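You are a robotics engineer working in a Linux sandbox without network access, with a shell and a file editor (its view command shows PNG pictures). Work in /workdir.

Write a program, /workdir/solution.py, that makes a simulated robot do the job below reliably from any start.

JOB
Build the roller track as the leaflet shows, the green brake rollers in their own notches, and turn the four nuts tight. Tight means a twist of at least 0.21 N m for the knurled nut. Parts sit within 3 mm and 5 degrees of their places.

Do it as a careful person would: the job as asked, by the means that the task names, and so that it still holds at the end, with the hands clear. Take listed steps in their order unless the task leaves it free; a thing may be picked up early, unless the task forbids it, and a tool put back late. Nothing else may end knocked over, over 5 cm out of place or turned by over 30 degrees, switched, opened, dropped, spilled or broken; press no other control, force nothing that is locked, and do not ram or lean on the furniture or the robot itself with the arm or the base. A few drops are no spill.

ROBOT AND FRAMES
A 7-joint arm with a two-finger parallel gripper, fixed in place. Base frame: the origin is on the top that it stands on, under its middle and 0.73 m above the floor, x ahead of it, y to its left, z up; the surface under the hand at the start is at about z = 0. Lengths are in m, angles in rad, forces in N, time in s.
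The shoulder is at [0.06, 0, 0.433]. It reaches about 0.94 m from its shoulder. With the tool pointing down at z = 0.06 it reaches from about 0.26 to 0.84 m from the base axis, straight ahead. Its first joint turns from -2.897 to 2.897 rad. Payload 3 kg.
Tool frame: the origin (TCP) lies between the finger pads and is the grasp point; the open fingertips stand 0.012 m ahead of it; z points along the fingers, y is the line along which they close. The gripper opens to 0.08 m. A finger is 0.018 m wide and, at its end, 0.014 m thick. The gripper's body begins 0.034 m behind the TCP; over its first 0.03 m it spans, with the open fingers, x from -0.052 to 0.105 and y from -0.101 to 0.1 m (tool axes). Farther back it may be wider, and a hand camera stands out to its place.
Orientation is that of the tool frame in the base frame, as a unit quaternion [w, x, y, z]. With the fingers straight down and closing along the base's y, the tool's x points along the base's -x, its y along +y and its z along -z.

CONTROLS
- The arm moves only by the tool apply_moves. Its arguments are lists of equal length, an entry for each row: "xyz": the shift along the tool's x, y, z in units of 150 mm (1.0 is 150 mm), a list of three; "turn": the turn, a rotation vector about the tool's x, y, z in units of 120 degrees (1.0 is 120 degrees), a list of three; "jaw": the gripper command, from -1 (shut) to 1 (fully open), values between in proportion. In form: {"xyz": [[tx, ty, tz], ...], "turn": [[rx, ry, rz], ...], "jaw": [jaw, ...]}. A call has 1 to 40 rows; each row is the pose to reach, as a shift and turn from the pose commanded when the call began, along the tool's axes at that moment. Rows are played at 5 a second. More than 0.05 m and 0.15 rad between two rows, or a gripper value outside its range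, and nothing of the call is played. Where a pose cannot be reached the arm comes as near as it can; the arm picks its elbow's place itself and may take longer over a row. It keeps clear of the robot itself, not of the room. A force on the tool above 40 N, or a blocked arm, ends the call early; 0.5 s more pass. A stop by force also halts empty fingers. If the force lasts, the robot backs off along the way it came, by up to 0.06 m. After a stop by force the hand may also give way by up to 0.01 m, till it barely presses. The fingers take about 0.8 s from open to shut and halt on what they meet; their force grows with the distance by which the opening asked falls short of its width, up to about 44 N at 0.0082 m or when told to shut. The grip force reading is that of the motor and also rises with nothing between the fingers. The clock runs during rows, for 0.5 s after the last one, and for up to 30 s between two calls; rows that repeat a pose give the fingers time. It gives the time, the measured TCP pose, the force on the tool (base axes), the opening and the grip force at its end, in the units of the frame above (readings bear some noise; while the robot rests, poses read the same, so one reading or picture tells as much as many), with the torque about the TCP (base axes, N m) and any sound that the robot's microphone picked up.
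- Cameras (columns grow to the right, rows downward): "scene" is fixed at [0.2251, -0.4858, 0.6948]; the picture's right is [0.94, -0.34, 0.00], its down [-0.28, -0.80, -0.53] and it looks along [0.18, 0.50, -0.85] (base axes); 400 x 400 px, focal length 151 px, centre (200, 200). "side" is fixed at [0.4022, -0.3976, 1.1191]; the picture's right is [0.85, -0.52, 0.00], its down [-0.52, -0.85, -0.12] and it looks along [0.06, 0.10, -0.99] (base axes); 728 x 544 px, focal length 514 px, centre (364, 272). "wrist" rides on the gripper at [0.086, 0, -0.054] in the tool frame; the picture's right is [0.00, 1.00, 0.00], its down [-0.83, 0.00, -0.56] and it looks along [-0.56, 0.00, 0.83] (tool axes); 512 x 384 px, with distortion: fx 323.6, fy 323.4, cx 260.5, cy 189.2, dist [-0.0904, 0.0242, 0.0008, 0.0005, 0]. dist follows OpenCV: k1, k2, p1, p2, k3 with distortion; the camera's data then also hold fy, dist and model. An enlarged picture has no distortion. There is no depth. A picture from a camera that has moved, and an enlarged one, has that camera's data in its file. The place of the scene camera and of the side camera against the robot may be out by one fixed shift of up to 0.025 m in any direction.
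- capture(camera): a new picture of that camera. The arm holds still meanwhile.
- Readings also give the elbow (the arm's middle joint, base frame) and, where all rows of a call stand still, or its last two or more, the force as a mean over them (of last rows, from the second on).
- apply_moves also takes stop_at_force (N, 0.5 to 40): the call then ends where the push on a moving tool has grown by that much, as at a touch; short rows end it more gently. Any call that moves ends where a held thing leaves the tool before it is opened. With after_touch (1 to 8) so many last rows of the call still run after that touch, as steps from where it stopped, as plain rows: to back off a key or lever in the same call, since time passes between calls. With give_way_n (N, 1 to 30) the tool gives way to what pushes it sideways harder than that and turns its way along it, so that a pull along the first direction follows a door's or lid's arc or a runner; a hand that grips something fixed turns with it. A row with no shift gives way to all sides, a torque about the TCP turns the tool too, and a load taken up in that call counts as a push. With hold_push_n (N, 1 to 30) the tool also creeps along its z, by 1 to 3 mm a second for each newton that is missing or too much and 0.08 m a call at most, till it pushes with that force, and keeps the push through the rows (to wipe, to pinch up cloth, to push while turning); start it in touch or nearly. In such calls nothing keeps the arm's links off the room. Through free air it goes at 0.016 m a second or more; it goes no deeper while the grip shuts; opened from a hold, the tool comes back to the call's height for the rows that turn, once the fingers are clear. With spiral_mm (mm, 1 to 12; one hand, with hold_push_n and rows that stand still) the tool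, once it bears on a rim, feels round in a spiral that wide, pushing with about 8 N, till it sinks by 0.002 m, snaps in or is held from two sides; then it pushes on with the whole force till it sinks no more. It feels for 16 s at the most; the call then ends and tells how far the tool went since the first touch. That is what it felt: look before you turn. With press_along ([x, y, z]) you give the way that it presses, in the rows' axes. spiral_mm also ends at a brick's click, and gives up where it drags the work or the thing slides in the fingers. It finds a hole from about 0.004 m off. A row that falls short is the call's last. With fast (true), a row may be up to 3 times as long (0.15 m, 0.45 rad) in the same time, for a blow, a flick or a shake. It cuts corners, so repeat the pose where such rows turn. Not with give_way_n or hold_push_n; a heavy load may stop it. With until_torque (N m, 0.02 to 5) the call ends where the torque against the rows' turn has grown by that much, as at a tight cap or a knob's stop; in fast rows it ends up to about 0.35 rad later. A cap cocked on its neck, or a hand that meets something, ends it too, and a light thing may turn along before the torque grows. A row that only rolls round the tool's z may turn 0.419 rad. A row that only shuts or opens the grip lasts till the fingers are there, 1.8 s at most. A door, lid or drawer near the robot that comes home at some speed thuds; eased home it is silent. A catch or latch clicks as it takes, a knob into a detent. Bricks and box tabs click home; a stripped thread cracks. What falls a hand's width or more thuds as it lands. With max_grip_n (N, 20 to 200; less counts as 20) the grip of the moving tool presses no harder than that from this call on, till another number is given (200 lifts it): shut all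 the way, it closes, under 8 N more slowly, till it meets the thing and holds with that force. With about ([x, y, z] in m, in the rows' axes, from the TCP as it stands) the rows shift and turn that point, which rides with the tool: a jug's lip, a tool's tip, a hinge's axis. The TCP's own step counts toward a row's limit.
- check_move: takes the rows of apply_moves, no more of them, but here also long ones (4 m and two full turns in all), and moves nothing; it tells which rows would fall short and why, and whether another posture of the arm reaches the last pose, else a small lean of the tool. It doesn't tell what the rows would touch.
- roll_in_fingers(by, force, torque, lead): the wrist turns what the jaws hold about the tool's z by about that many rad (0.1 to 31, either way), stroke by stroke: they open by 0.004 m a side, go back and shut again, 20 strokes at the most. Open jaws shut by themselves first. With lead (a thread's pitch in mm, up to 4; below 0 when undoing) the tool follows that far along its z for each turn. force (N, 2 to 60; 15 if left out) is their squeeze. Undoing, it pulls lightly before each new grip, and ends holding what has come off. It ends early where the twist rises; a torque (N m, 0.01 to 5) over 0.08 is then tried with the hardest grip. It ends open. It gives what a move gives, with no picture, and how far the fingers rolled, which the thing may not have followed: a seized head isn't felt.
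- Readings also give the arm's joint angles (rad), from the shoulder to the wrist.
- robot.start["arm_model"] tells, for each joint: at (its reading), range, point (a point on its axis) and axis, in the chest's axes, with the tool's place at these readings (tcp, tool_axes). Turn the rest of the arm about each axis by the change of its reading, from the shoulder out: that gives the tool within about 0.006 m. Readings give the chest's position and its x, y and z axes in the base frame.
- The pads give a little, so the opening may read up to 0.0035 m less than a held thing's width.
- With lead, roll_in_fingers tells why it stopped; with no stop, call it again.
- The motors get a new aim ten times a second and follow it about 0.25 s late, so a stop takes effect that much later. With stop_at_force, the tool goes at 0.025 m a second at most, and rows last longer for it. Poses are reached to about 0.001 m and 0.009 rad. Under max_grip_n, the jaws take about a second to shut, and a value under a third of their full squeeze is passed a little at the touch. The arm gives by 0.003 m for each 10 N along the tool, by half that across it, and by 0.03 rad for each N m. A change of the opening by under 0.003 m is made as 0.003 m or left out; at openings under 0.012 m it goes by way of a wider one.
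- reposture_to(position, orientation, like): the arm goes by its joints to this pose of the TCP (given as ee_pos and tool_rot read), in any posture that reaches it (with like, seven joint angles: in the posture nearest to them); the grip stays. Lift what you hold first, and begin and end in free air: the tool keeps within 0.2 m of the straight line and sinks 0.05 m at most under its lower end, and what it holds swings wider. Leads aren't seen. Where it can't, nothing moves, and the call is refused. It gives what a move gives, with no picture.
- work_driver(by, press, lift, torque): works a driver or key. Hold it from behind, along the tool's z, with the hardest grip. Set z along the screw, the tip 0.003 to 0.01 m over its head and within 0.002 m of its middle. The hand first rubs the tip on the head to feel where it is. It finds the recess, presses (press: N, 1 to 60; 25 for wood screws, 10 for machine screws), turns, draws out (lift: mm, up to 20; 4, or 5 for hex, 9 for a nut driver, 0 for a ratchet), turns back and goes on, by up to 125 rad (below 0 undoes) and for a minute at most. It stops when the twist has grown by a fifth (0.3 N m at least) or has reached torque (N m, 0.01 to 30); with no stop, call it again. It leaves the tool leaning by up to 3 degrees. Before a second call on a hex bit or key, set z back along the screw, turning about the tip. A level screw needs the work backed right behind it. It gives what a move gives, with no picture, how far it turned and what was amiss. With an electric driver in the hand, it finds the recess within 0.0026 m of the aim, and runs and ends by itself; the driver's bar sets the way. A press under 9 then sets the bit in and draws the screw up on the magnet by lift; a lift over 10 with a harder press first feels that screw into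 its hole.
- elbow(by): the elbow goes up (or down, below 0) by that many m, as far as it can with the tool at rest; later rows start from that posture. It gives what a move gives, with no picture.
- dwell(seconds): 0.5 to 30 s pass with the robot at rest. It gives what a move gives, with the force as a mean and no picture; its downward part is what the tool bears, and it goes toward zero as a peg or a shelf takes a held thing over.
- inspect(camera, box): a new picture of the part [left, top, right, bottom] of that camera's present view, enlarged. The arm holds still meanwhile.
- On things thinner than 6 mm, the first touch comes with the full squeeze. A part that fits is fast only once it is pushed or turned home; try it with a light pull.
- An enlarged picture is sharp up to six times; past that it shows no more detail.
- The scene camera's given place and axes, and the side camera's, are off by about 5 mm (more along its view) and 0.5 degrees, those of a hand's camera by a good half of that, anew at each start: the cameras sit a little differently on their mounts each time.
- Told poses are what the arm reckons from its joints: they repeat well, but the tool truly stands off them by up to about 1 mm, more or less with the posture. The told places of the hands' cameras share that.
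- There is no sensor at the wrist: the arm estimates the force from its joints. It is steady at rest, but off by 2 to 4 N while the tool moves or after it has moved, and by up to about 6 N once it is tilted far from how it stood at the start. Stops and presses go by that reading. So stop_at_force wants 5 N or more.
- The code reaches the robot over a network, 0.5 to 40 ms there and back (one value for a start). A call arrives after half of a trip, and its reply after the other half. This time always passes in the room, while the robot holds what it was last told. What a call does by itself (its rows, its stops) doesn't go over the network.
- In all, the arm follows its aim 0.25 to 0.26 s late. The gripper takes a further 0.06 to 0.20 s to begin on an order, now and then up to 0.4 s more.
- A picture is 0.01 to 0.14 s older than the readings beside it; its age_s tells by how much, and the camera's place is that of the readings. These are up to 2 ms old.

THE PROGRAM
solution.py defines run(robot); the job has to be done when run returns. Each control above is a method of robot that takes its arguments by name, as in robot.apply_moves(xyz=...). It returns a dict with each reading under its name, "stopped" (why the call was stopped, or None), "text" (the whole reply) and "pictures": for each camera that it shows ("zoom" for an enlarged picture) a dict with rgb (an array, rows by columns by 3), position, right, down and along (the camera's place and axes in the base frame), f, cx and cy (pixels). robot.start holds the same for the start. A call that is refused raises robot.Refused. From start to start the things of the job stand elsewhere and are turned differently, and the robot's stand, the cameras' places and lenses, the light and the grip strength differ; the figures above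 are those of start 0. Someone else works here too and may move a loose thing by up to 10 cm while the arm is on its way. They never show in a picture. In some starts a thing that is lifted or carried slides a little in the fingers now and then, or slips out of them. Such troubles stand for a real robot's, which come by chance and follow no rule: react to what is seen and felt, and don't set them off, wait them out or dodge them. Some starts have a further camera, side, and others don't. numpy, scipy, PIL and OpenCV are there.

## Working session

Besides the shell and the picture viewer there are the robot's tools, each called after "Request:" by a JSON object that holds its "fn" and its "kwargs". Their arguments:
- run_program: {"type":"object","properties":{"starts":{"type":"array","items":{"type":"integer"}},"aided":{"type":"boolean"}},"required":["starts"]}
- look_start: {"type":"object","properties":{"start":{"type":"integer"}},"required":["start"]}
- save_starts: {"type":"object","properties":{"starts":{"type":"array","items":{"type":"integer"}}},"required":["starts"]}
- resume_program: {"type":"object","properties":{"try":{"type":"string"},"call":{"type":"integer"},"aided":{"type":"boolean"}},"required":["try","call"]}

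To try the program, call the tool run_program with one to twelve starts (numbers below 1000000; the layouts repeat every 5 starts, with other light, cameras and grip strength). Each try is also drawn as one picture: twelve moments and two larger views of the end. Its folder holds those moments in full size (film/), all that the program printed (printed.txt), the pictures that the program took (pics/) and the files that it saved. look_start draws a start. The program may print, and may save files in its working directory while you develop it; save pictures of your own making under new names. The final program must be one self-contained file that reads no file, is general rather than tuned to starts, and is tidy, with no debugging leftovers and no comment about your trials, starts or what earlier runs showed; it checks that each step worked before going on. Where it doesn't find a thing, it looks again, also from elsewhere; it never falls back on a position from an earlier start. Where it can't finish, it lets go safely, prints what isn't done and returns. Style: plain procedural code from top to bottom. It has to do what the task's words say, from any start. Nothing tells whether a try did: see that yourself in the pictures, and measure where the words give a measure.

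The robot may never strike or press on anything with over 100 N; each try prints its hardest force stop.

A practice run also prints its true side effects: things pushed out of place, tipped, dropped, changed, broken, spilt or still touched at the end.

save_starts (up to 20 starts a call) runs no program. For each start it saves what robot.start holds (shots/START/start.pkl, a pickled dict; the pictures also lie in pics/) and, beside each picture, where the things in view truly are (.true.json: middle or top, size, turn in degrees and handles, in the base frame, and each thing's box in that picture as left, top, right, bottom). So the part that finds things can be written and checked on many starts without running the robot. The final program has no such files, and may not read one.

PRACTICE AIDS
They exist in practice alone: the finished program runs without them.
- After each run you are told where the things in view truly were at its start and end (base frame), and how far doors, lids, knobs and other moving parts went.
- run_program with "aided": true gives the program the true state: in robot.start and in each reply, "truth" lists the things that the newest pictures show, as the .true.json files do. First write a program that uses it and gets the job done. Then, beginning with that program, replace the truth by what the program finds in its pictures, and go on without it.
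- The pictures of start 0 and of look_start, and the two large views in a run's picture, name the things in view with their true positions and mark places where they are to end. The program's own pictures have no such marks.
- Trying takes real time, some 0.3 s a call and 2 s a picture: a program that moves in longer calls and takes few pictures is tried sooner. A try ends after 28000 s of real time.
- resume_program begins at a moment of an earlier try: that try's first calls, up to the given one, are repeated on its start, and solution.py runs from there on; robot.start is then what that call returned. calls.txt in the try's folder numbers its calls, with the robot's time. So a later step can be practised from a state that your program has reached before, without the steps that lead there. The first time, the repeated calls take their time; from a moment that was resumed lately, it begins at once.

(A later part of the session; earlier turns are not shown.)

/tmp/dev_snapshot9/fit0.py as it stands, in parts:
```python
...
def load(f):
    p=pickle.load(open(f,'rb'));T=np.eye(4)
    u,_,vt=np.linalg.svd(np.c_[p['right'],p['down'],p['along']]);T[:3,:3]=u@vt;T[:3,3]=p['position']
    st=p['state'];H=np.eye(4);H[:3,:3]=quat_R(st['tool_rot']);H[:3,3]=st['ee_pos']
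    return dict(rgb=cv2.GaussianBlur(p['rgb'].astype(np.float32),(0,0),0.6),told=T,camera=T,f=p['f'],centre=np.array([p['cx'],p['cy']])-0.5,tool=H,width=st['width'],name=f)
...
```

```bash
cd /workdir && cat runs/066_start146/pics/017_zoom.json; echo; cat > /tmp/count066.py <<'E'
import glob,json,os,re,sys
for d in sorted(glob.glob('runs/%s_start*'%sys.argv[1])):
    calls=[l.split() for l in open(d+'/calls.txt') if l.strip()]
    ins=[i for i,c in enumerate(calls) if c[3]=='inspect']
    js=sorted(glob.glob(d+'/pics/*zoom*.json'),key=lambda p:int(os.path.basename(p).split('_')[0]))
    print(d,len(calls),'calls',len(ins),'inspects',len(js),'zooms','end',calls[-1][1])
    prev=-1
    for k,(i,p) in enumerate(zip(ins,js)):
        j=json.load(open(p))
        pos=j.get('position')
        n=sum(1 for c in calls[prev+1:i] if c[3]=='apply_moves')
        z=pos[2]
        tag=None
        for name,zz in (('nut',.276),('roller',.335),('rail',.453)):
            if abs(z-zz)<.004: tag=name
        if tag and k>10:
            print('    call',calls[i][0],'t',calls[i][1],os.path.basename(p),tag,[round(v,3) for v in pos],'applies before',n)
        prev=i
E
python3 /tmp/count066.py 066
```

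```text
{"position": [0.4749, -0.2102, 0.4669], "right": [-1.0, 0.0087, -0.0006], "down": [0.0069, 0.8259, 0.5638], "along": [0.0055, 0.5638, -0.8259], "f": 299.7, "cx": 261.1, "cy": 189.6, "age_s": 0.017}
runs/066_start134 957 calls 84 inspects 84 zooms end 1442.6
    call 23 t 49.8 028_zoom.json nut [0.174, -0.44, 0.275] applies before 1
    call 26 t 63.1 032_zoom.json nut [0.014, -0.489, 0.272] applies before 1
    call 333 t 440.5 369_zoom.json nut [0.099, -0.505, 0.276] applies before 1
    call 789 t 1159.7 843_zoom.json nut [0.325, -0.571, 0.276] applies before 13
runs/066_start135 830 calls 74 inspects 74 zooms end 1278.6
    call 25 t 52.1 030_zoom.json nut [0.174, -0.44, 0.272] applies before 1
    call 28 t 65.0 034_zoom.json nut [0.014, -0.489, 0.272] applies before 1
runs/066_start136 1063 calls 84 inspects 84 zooms end 1573.3
    call 26 t 61.6 032_zoom.json nut [0.016, -0.491, 0.272] applies before 1
    call 455 t 631.5 496_zoom.json nut [0.07, -0.537, 0.273] applies before 1
    call 845 t 1232.1 898_zoom.json nut [0.383, -0.58, 0.276] applies before 17
runs/066_start137 824 calls 89 inspects 89 zooms end 1348.1
    call 24 t 48.6 029_zoom.json nut [0.176, -0.442, 0.275] applies before 1
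    call 27 t 61.9 033_zoom.json nut [0.015, -0.493, 0.273] applies before 1
    call 200 t 250.1 226_zoom.json roller [0.226, -0.425, 0.334] applies before 9
    call 656 t 1048.9 707_zoom.json nut [-0.003, -0.4, 0.276] applies before 12
    call 681 t 1097.7 733_zoom.json nut [0.261, -0.557, 0.276] applies before 13
runs/066_start138 805 calls 79 inspects 79 zooms end 1280.2
    call 22 t 49.4 027_zoom.json nut [0.176, -0.443, 0.273] applies before 1
    call 24 t 61.0 030_zoom.json nut [0.017, -0.494, 0.273] applies before 1
    call 661 t 1011.9 712_zoom.json nut [0.572, -0.583, 0.276] applies before 17
runs/066_start139 818 calls 79 inspects 79 zooms end 1265.9
    call 22 t 50.5 027_zoom.json nut [0.176, -0.441, 0.273] applies before 1
    call 24 t 60.6 030_zoom.json nut [0.014, -0.49, 0.273] applies before 1
    call 677 t 1017.0 728_zoom.json nut [0.264, -0.572, 0.276] applies before 14
runs/066_start140 828 calls 74 inspects 74 zooms end 1269.4
    call 24 t 53.8 029_zoom.json nut [0.175, -0.44, 0.272] applies before 1
runs/066_start141 801 calls 79 inspects 79 zooms end 1241.4
runs/066_start142 881 calls 78 inspects 78 zooms end 1336.7
    call 23 t 49.4 028_zoom.json nut [0.174, -0.439, 0.274] applies before 1
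    call 26 t 60.7 032_zoom.json nut [0.013, -0.488, 0.273] applies before 1
    call 659 t 998.2 710_zoom.json nut [0.262, -0.557, 0.275] applies before 14
runs/066_start143 800 calls 78 inspects 78 zooms end 1253.4
    call 26 t 63.2 032_zoom.json nut [0.015, -0.49, 0.273] applies before 1
    call 658 t 1003.0 709_zoom.json nut [0.191, -0.556, 0.277] applies before 13
runs/066_start146 866 calls 98 inspects 98 zooms end 1456.7
    call 26 t 64.8 032_zoom.json nut [0.014, -0.488, 0.273] applies before 1
    call 237 t 288.3 264_zoom.json roller [0.122, -0.41, 0.335] applies before 9
    call 256 t 347.1 285_zoom.json roller [0.215, -0.412, 0.334] applies before 9
    call 295 t 433.4 328_zoom.json roller [0.1, -0.452, 0.335] applies before 8
    call 475 t 769.1 517_zoom.json nut [0.067, -0.535, 0.276] applies before 1
    call 725 t 1205.1 776_zoom.json nut [0.382, -0.58, 0.277] applies before 14
runs/066_start148 891 calls 104 inspects 104 zooms end 1508.2
    call 22 t 49.4 027_zoom.json nut [0.173, -0.439, 0.275] applies before 1
    call 24 t 59.2 030_zoom.json nut [0.013, -0.49, 0.273] applies before 1
    call 221 t 284.1 249_zoom.json roller [0.13, -0.415, 0.335] applies before 9
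    call 279 t 398.1 312_zoom.json roller [-0.047, -0.453, 0.334] applies before 10
    call 538 t 872.8 585_zoom.json nut [0.061, -0.423, 0.276] applies before 8
    call 560 t 923.9 608_zoom.json nut [0.264, -0.545, 0.276] applies before 11
    call 590 t 983.0 640_zoom.json nut [0.256, -0.545, 0.276] applies before 18
    call 752 t 1261.8 806_zoom.json nut [0.19, -0.555, 0.276] applies before 13
```

View /workdir/runs/066_start148/film.png

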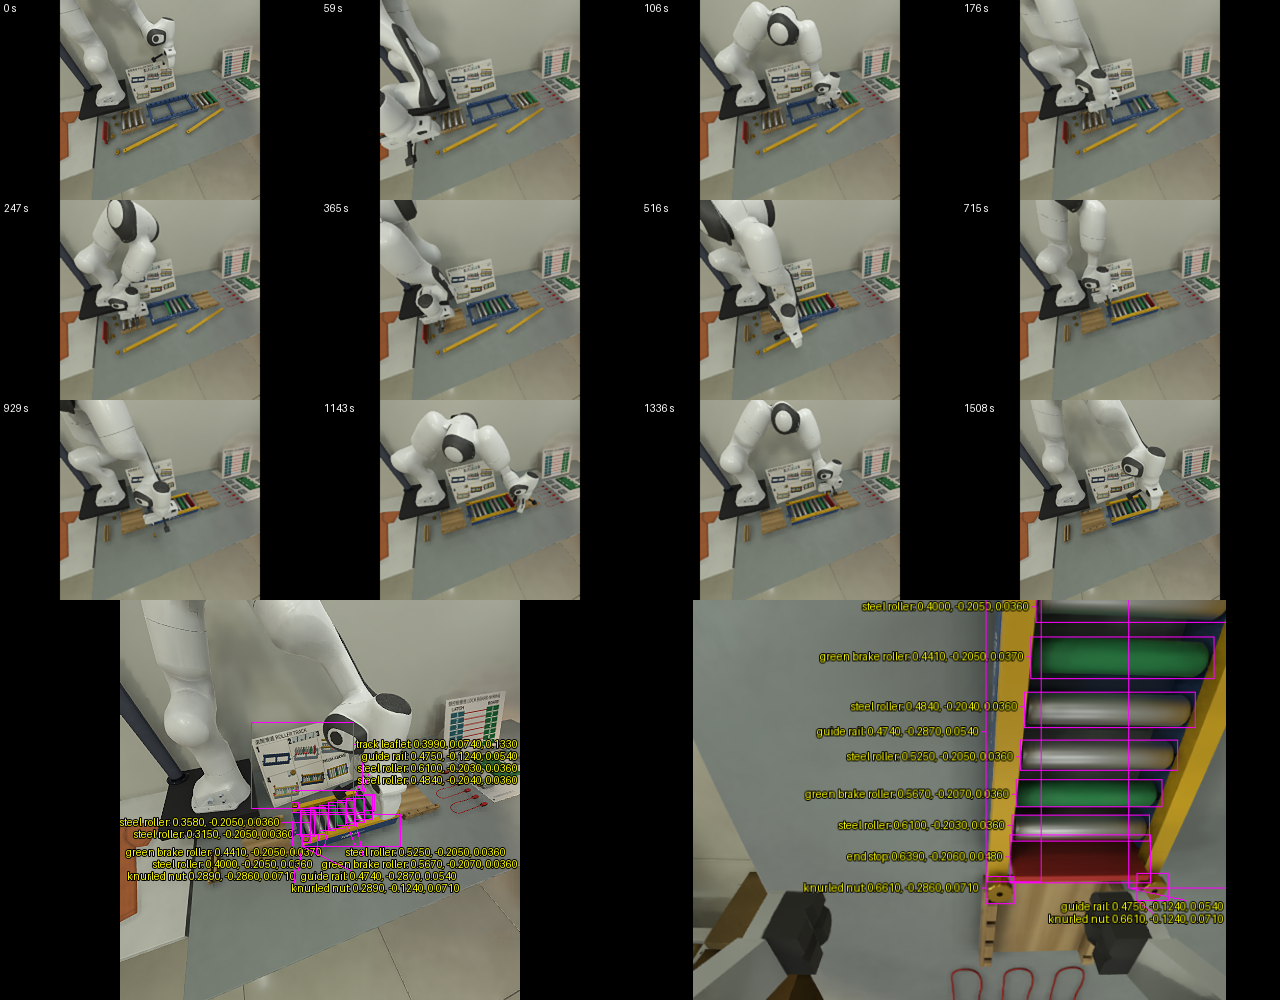

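```bash
cd /workdir && python3 - <<'E'
import glob,os,json,cv2,numpy as np
def sheet(d,lo,hi,out):
    js=sorted(glob.glob(d+'/pics/*zoom*.json'),key=lambda p:int(os.path.basename(p).split('_')[0]))
    ims=[]
    for p in js:
        n=int(os.path.basename(p).split('_')[0])
        if lo<=n<=hi:
            im=cv2.imread(p[:-5]+'.png'); im=cv2.resize(im,(384,288))
            j=json.load(open(p))
            cv2.putText(im,'%d %s'%(n,[round(v,2) for v in j['position']]),(4,16),0,.5,(0,0,255),2)
            ims.append(im)
    while len(ims)%4: ims.append(np.zeros_like(ims[0]))
    cv2.imwrite(out,np.vstack([np.hstack(ims[i:i+4]) for i in range(0,len(ims),4)]))
    print(len(ims))
sheet('runs/066_start148',565,670,'/tmp/s148_nuts.png')
E
```

```text
20
```

View /tmp/s148_nuts.png

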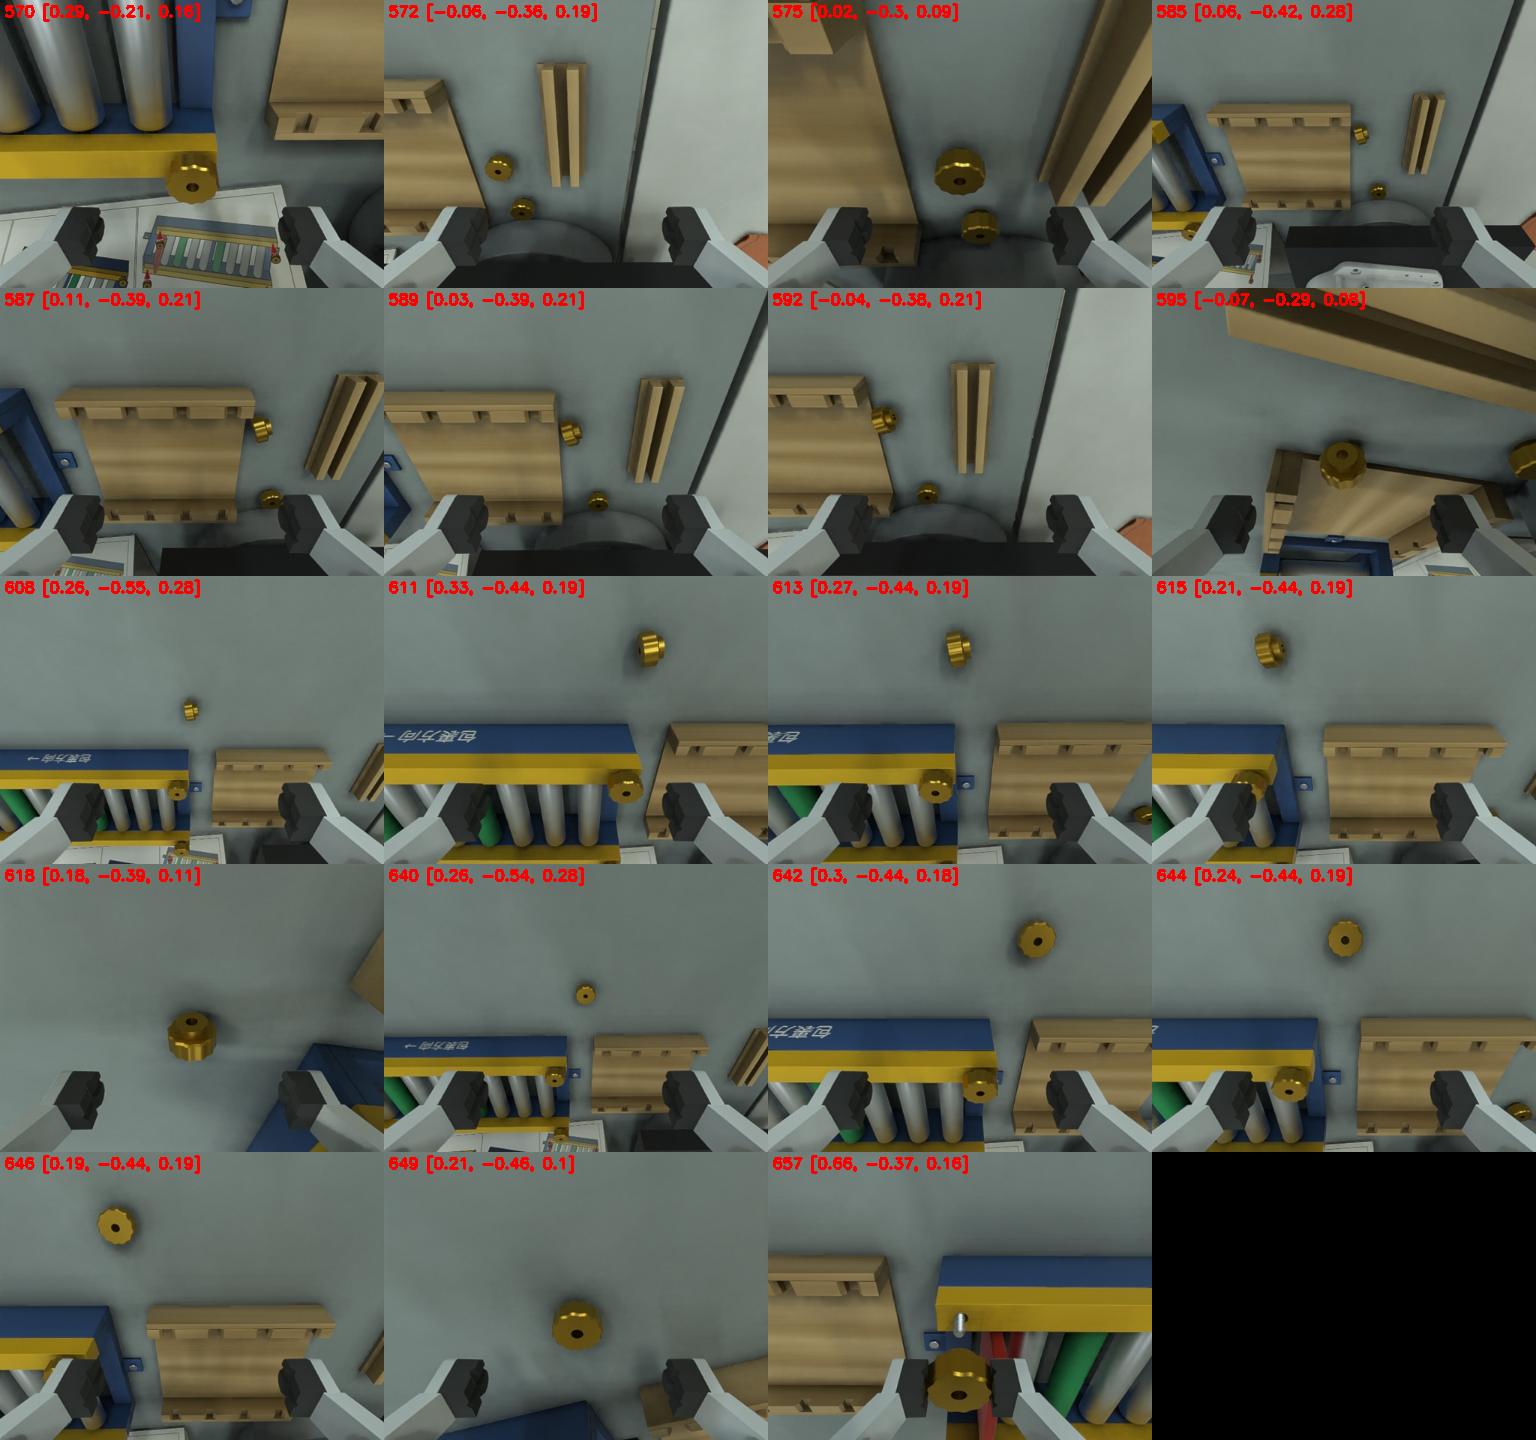

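```bash
cd /workdir && python3 - <<'E'
import glob,os,json,cv2,numpy as np
def sheet(parts,out):
    ims=[]
    for d,lo,hi in parts:
        js=sorted(glob.glob(d+'/pics/*zoom*.json'),key=lambda p:int(os.path.basename(p).split('_')[0]))
        for p in js:
            n=int(os.path.basename(p).split('_')[0])
            if lo<=n<=hi:
                im=cv2.imread(p[:-5]+'.png'); im=cv2.resize(im,(320,240))
                j=json.load(open(p))
                cv2.putText(im,'%s:%d %s'%(d[-3:],n,[round(v,2) for v in j['position']]),(4,16),0,.5,(0,0,255),2)
                ims.append(im)
    while len(ims)%5: ims.append(np.zeros_like(ims[0]))
    cv2.imwrite(out,np.vstack([np.hstack(ims[i:i+5]) for i in range(0,len(ims),5)]))
    print(len(ims))
sheet([('runs/066_start146',245,350)],'/tmp/s146.png')
sheet([('runs/066_start137',210,240),('runs/066_start137',688,745),('runs/066_start148',245,320)],'/tmp/s137.png')
E
```

```text
25
40
```

View /tmp/s146.png

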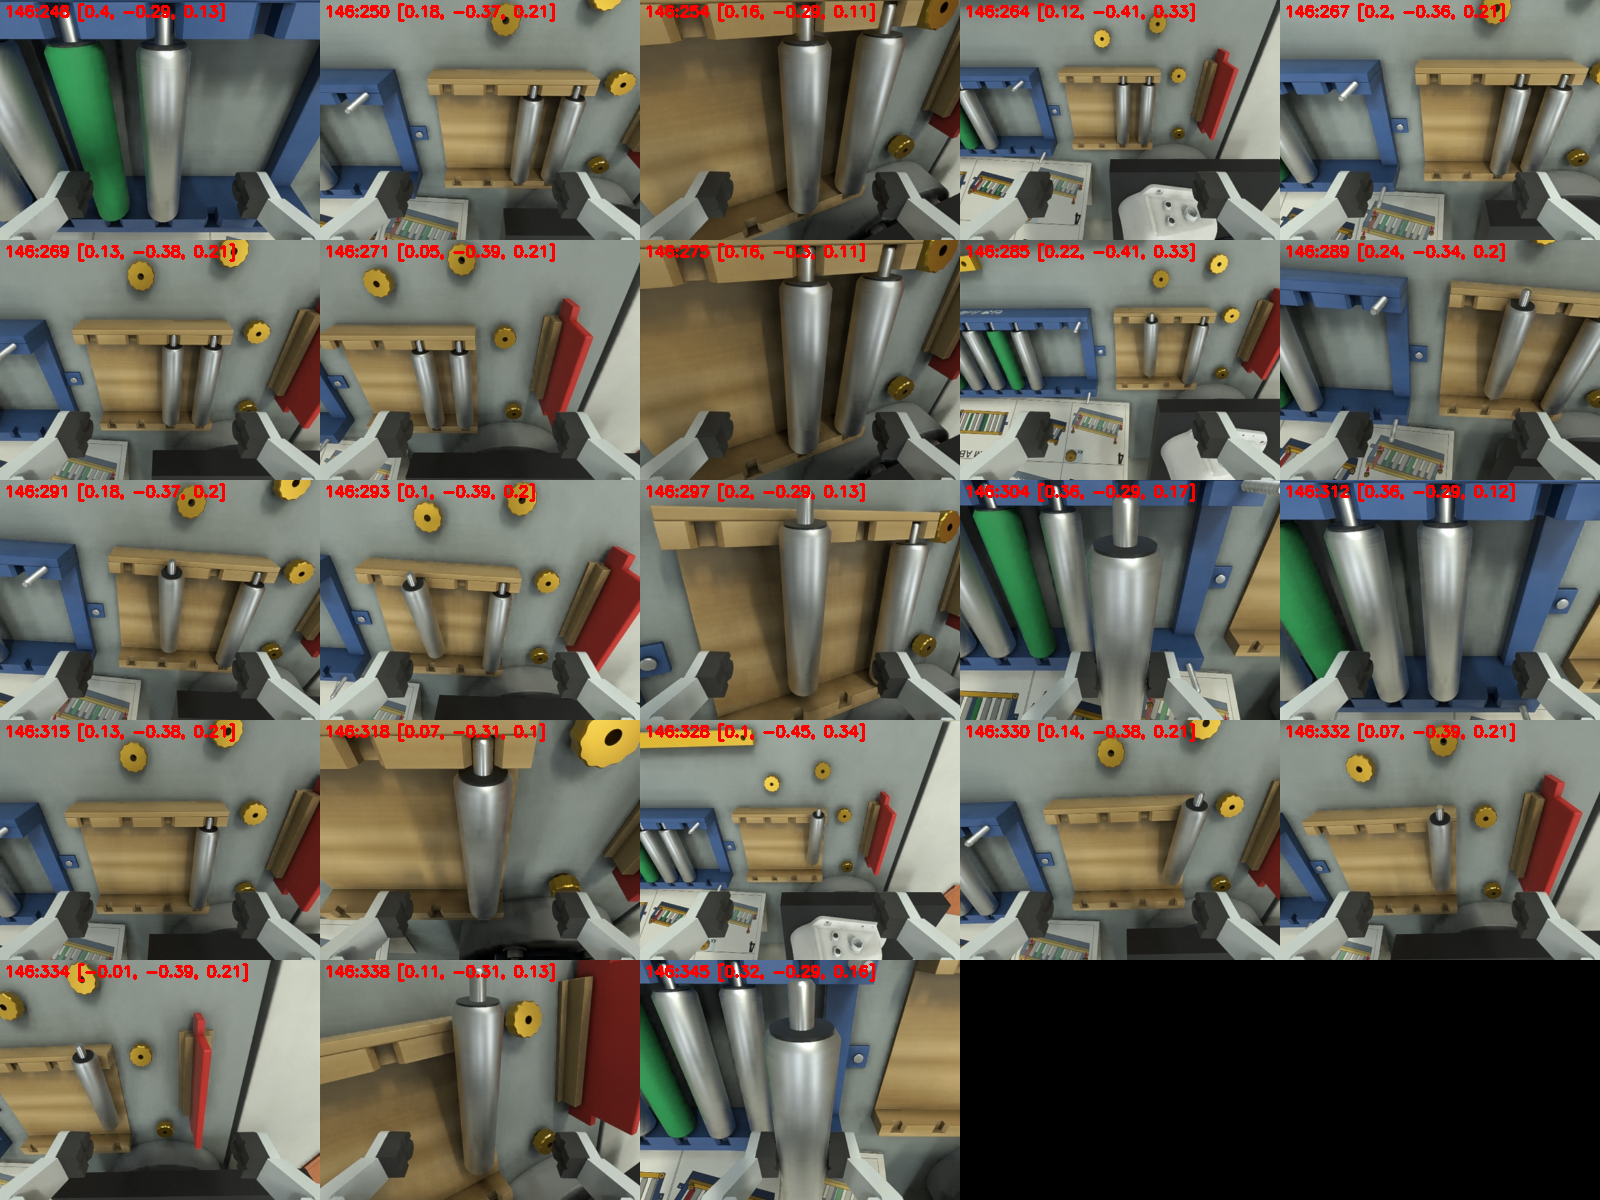

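View /tmp/s137.png

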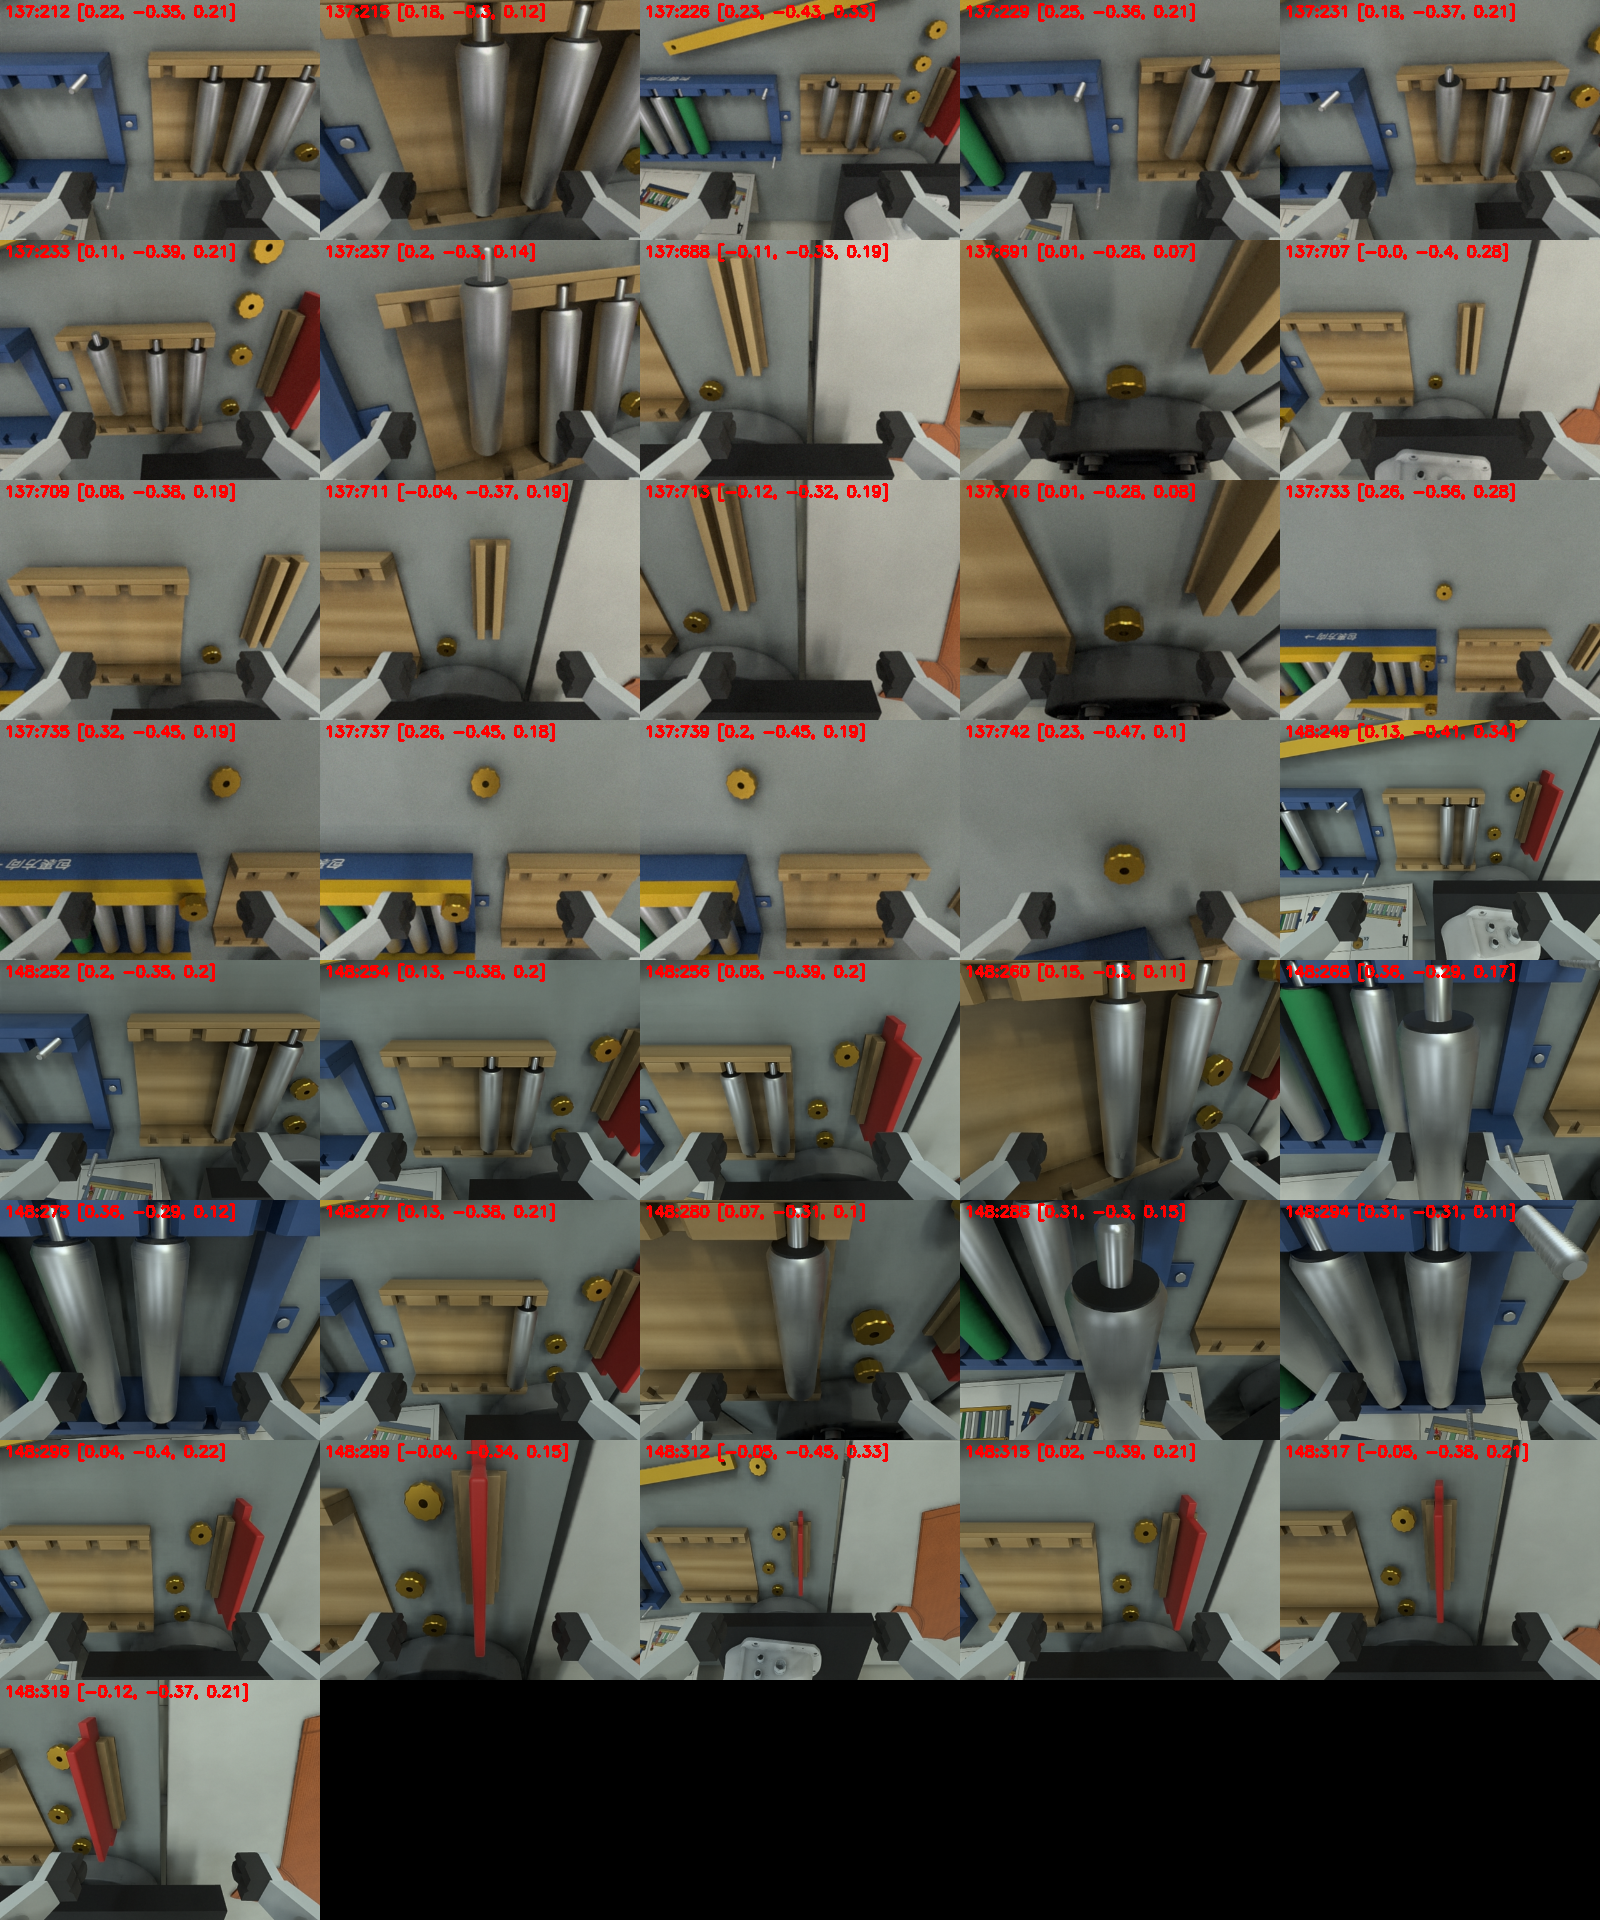

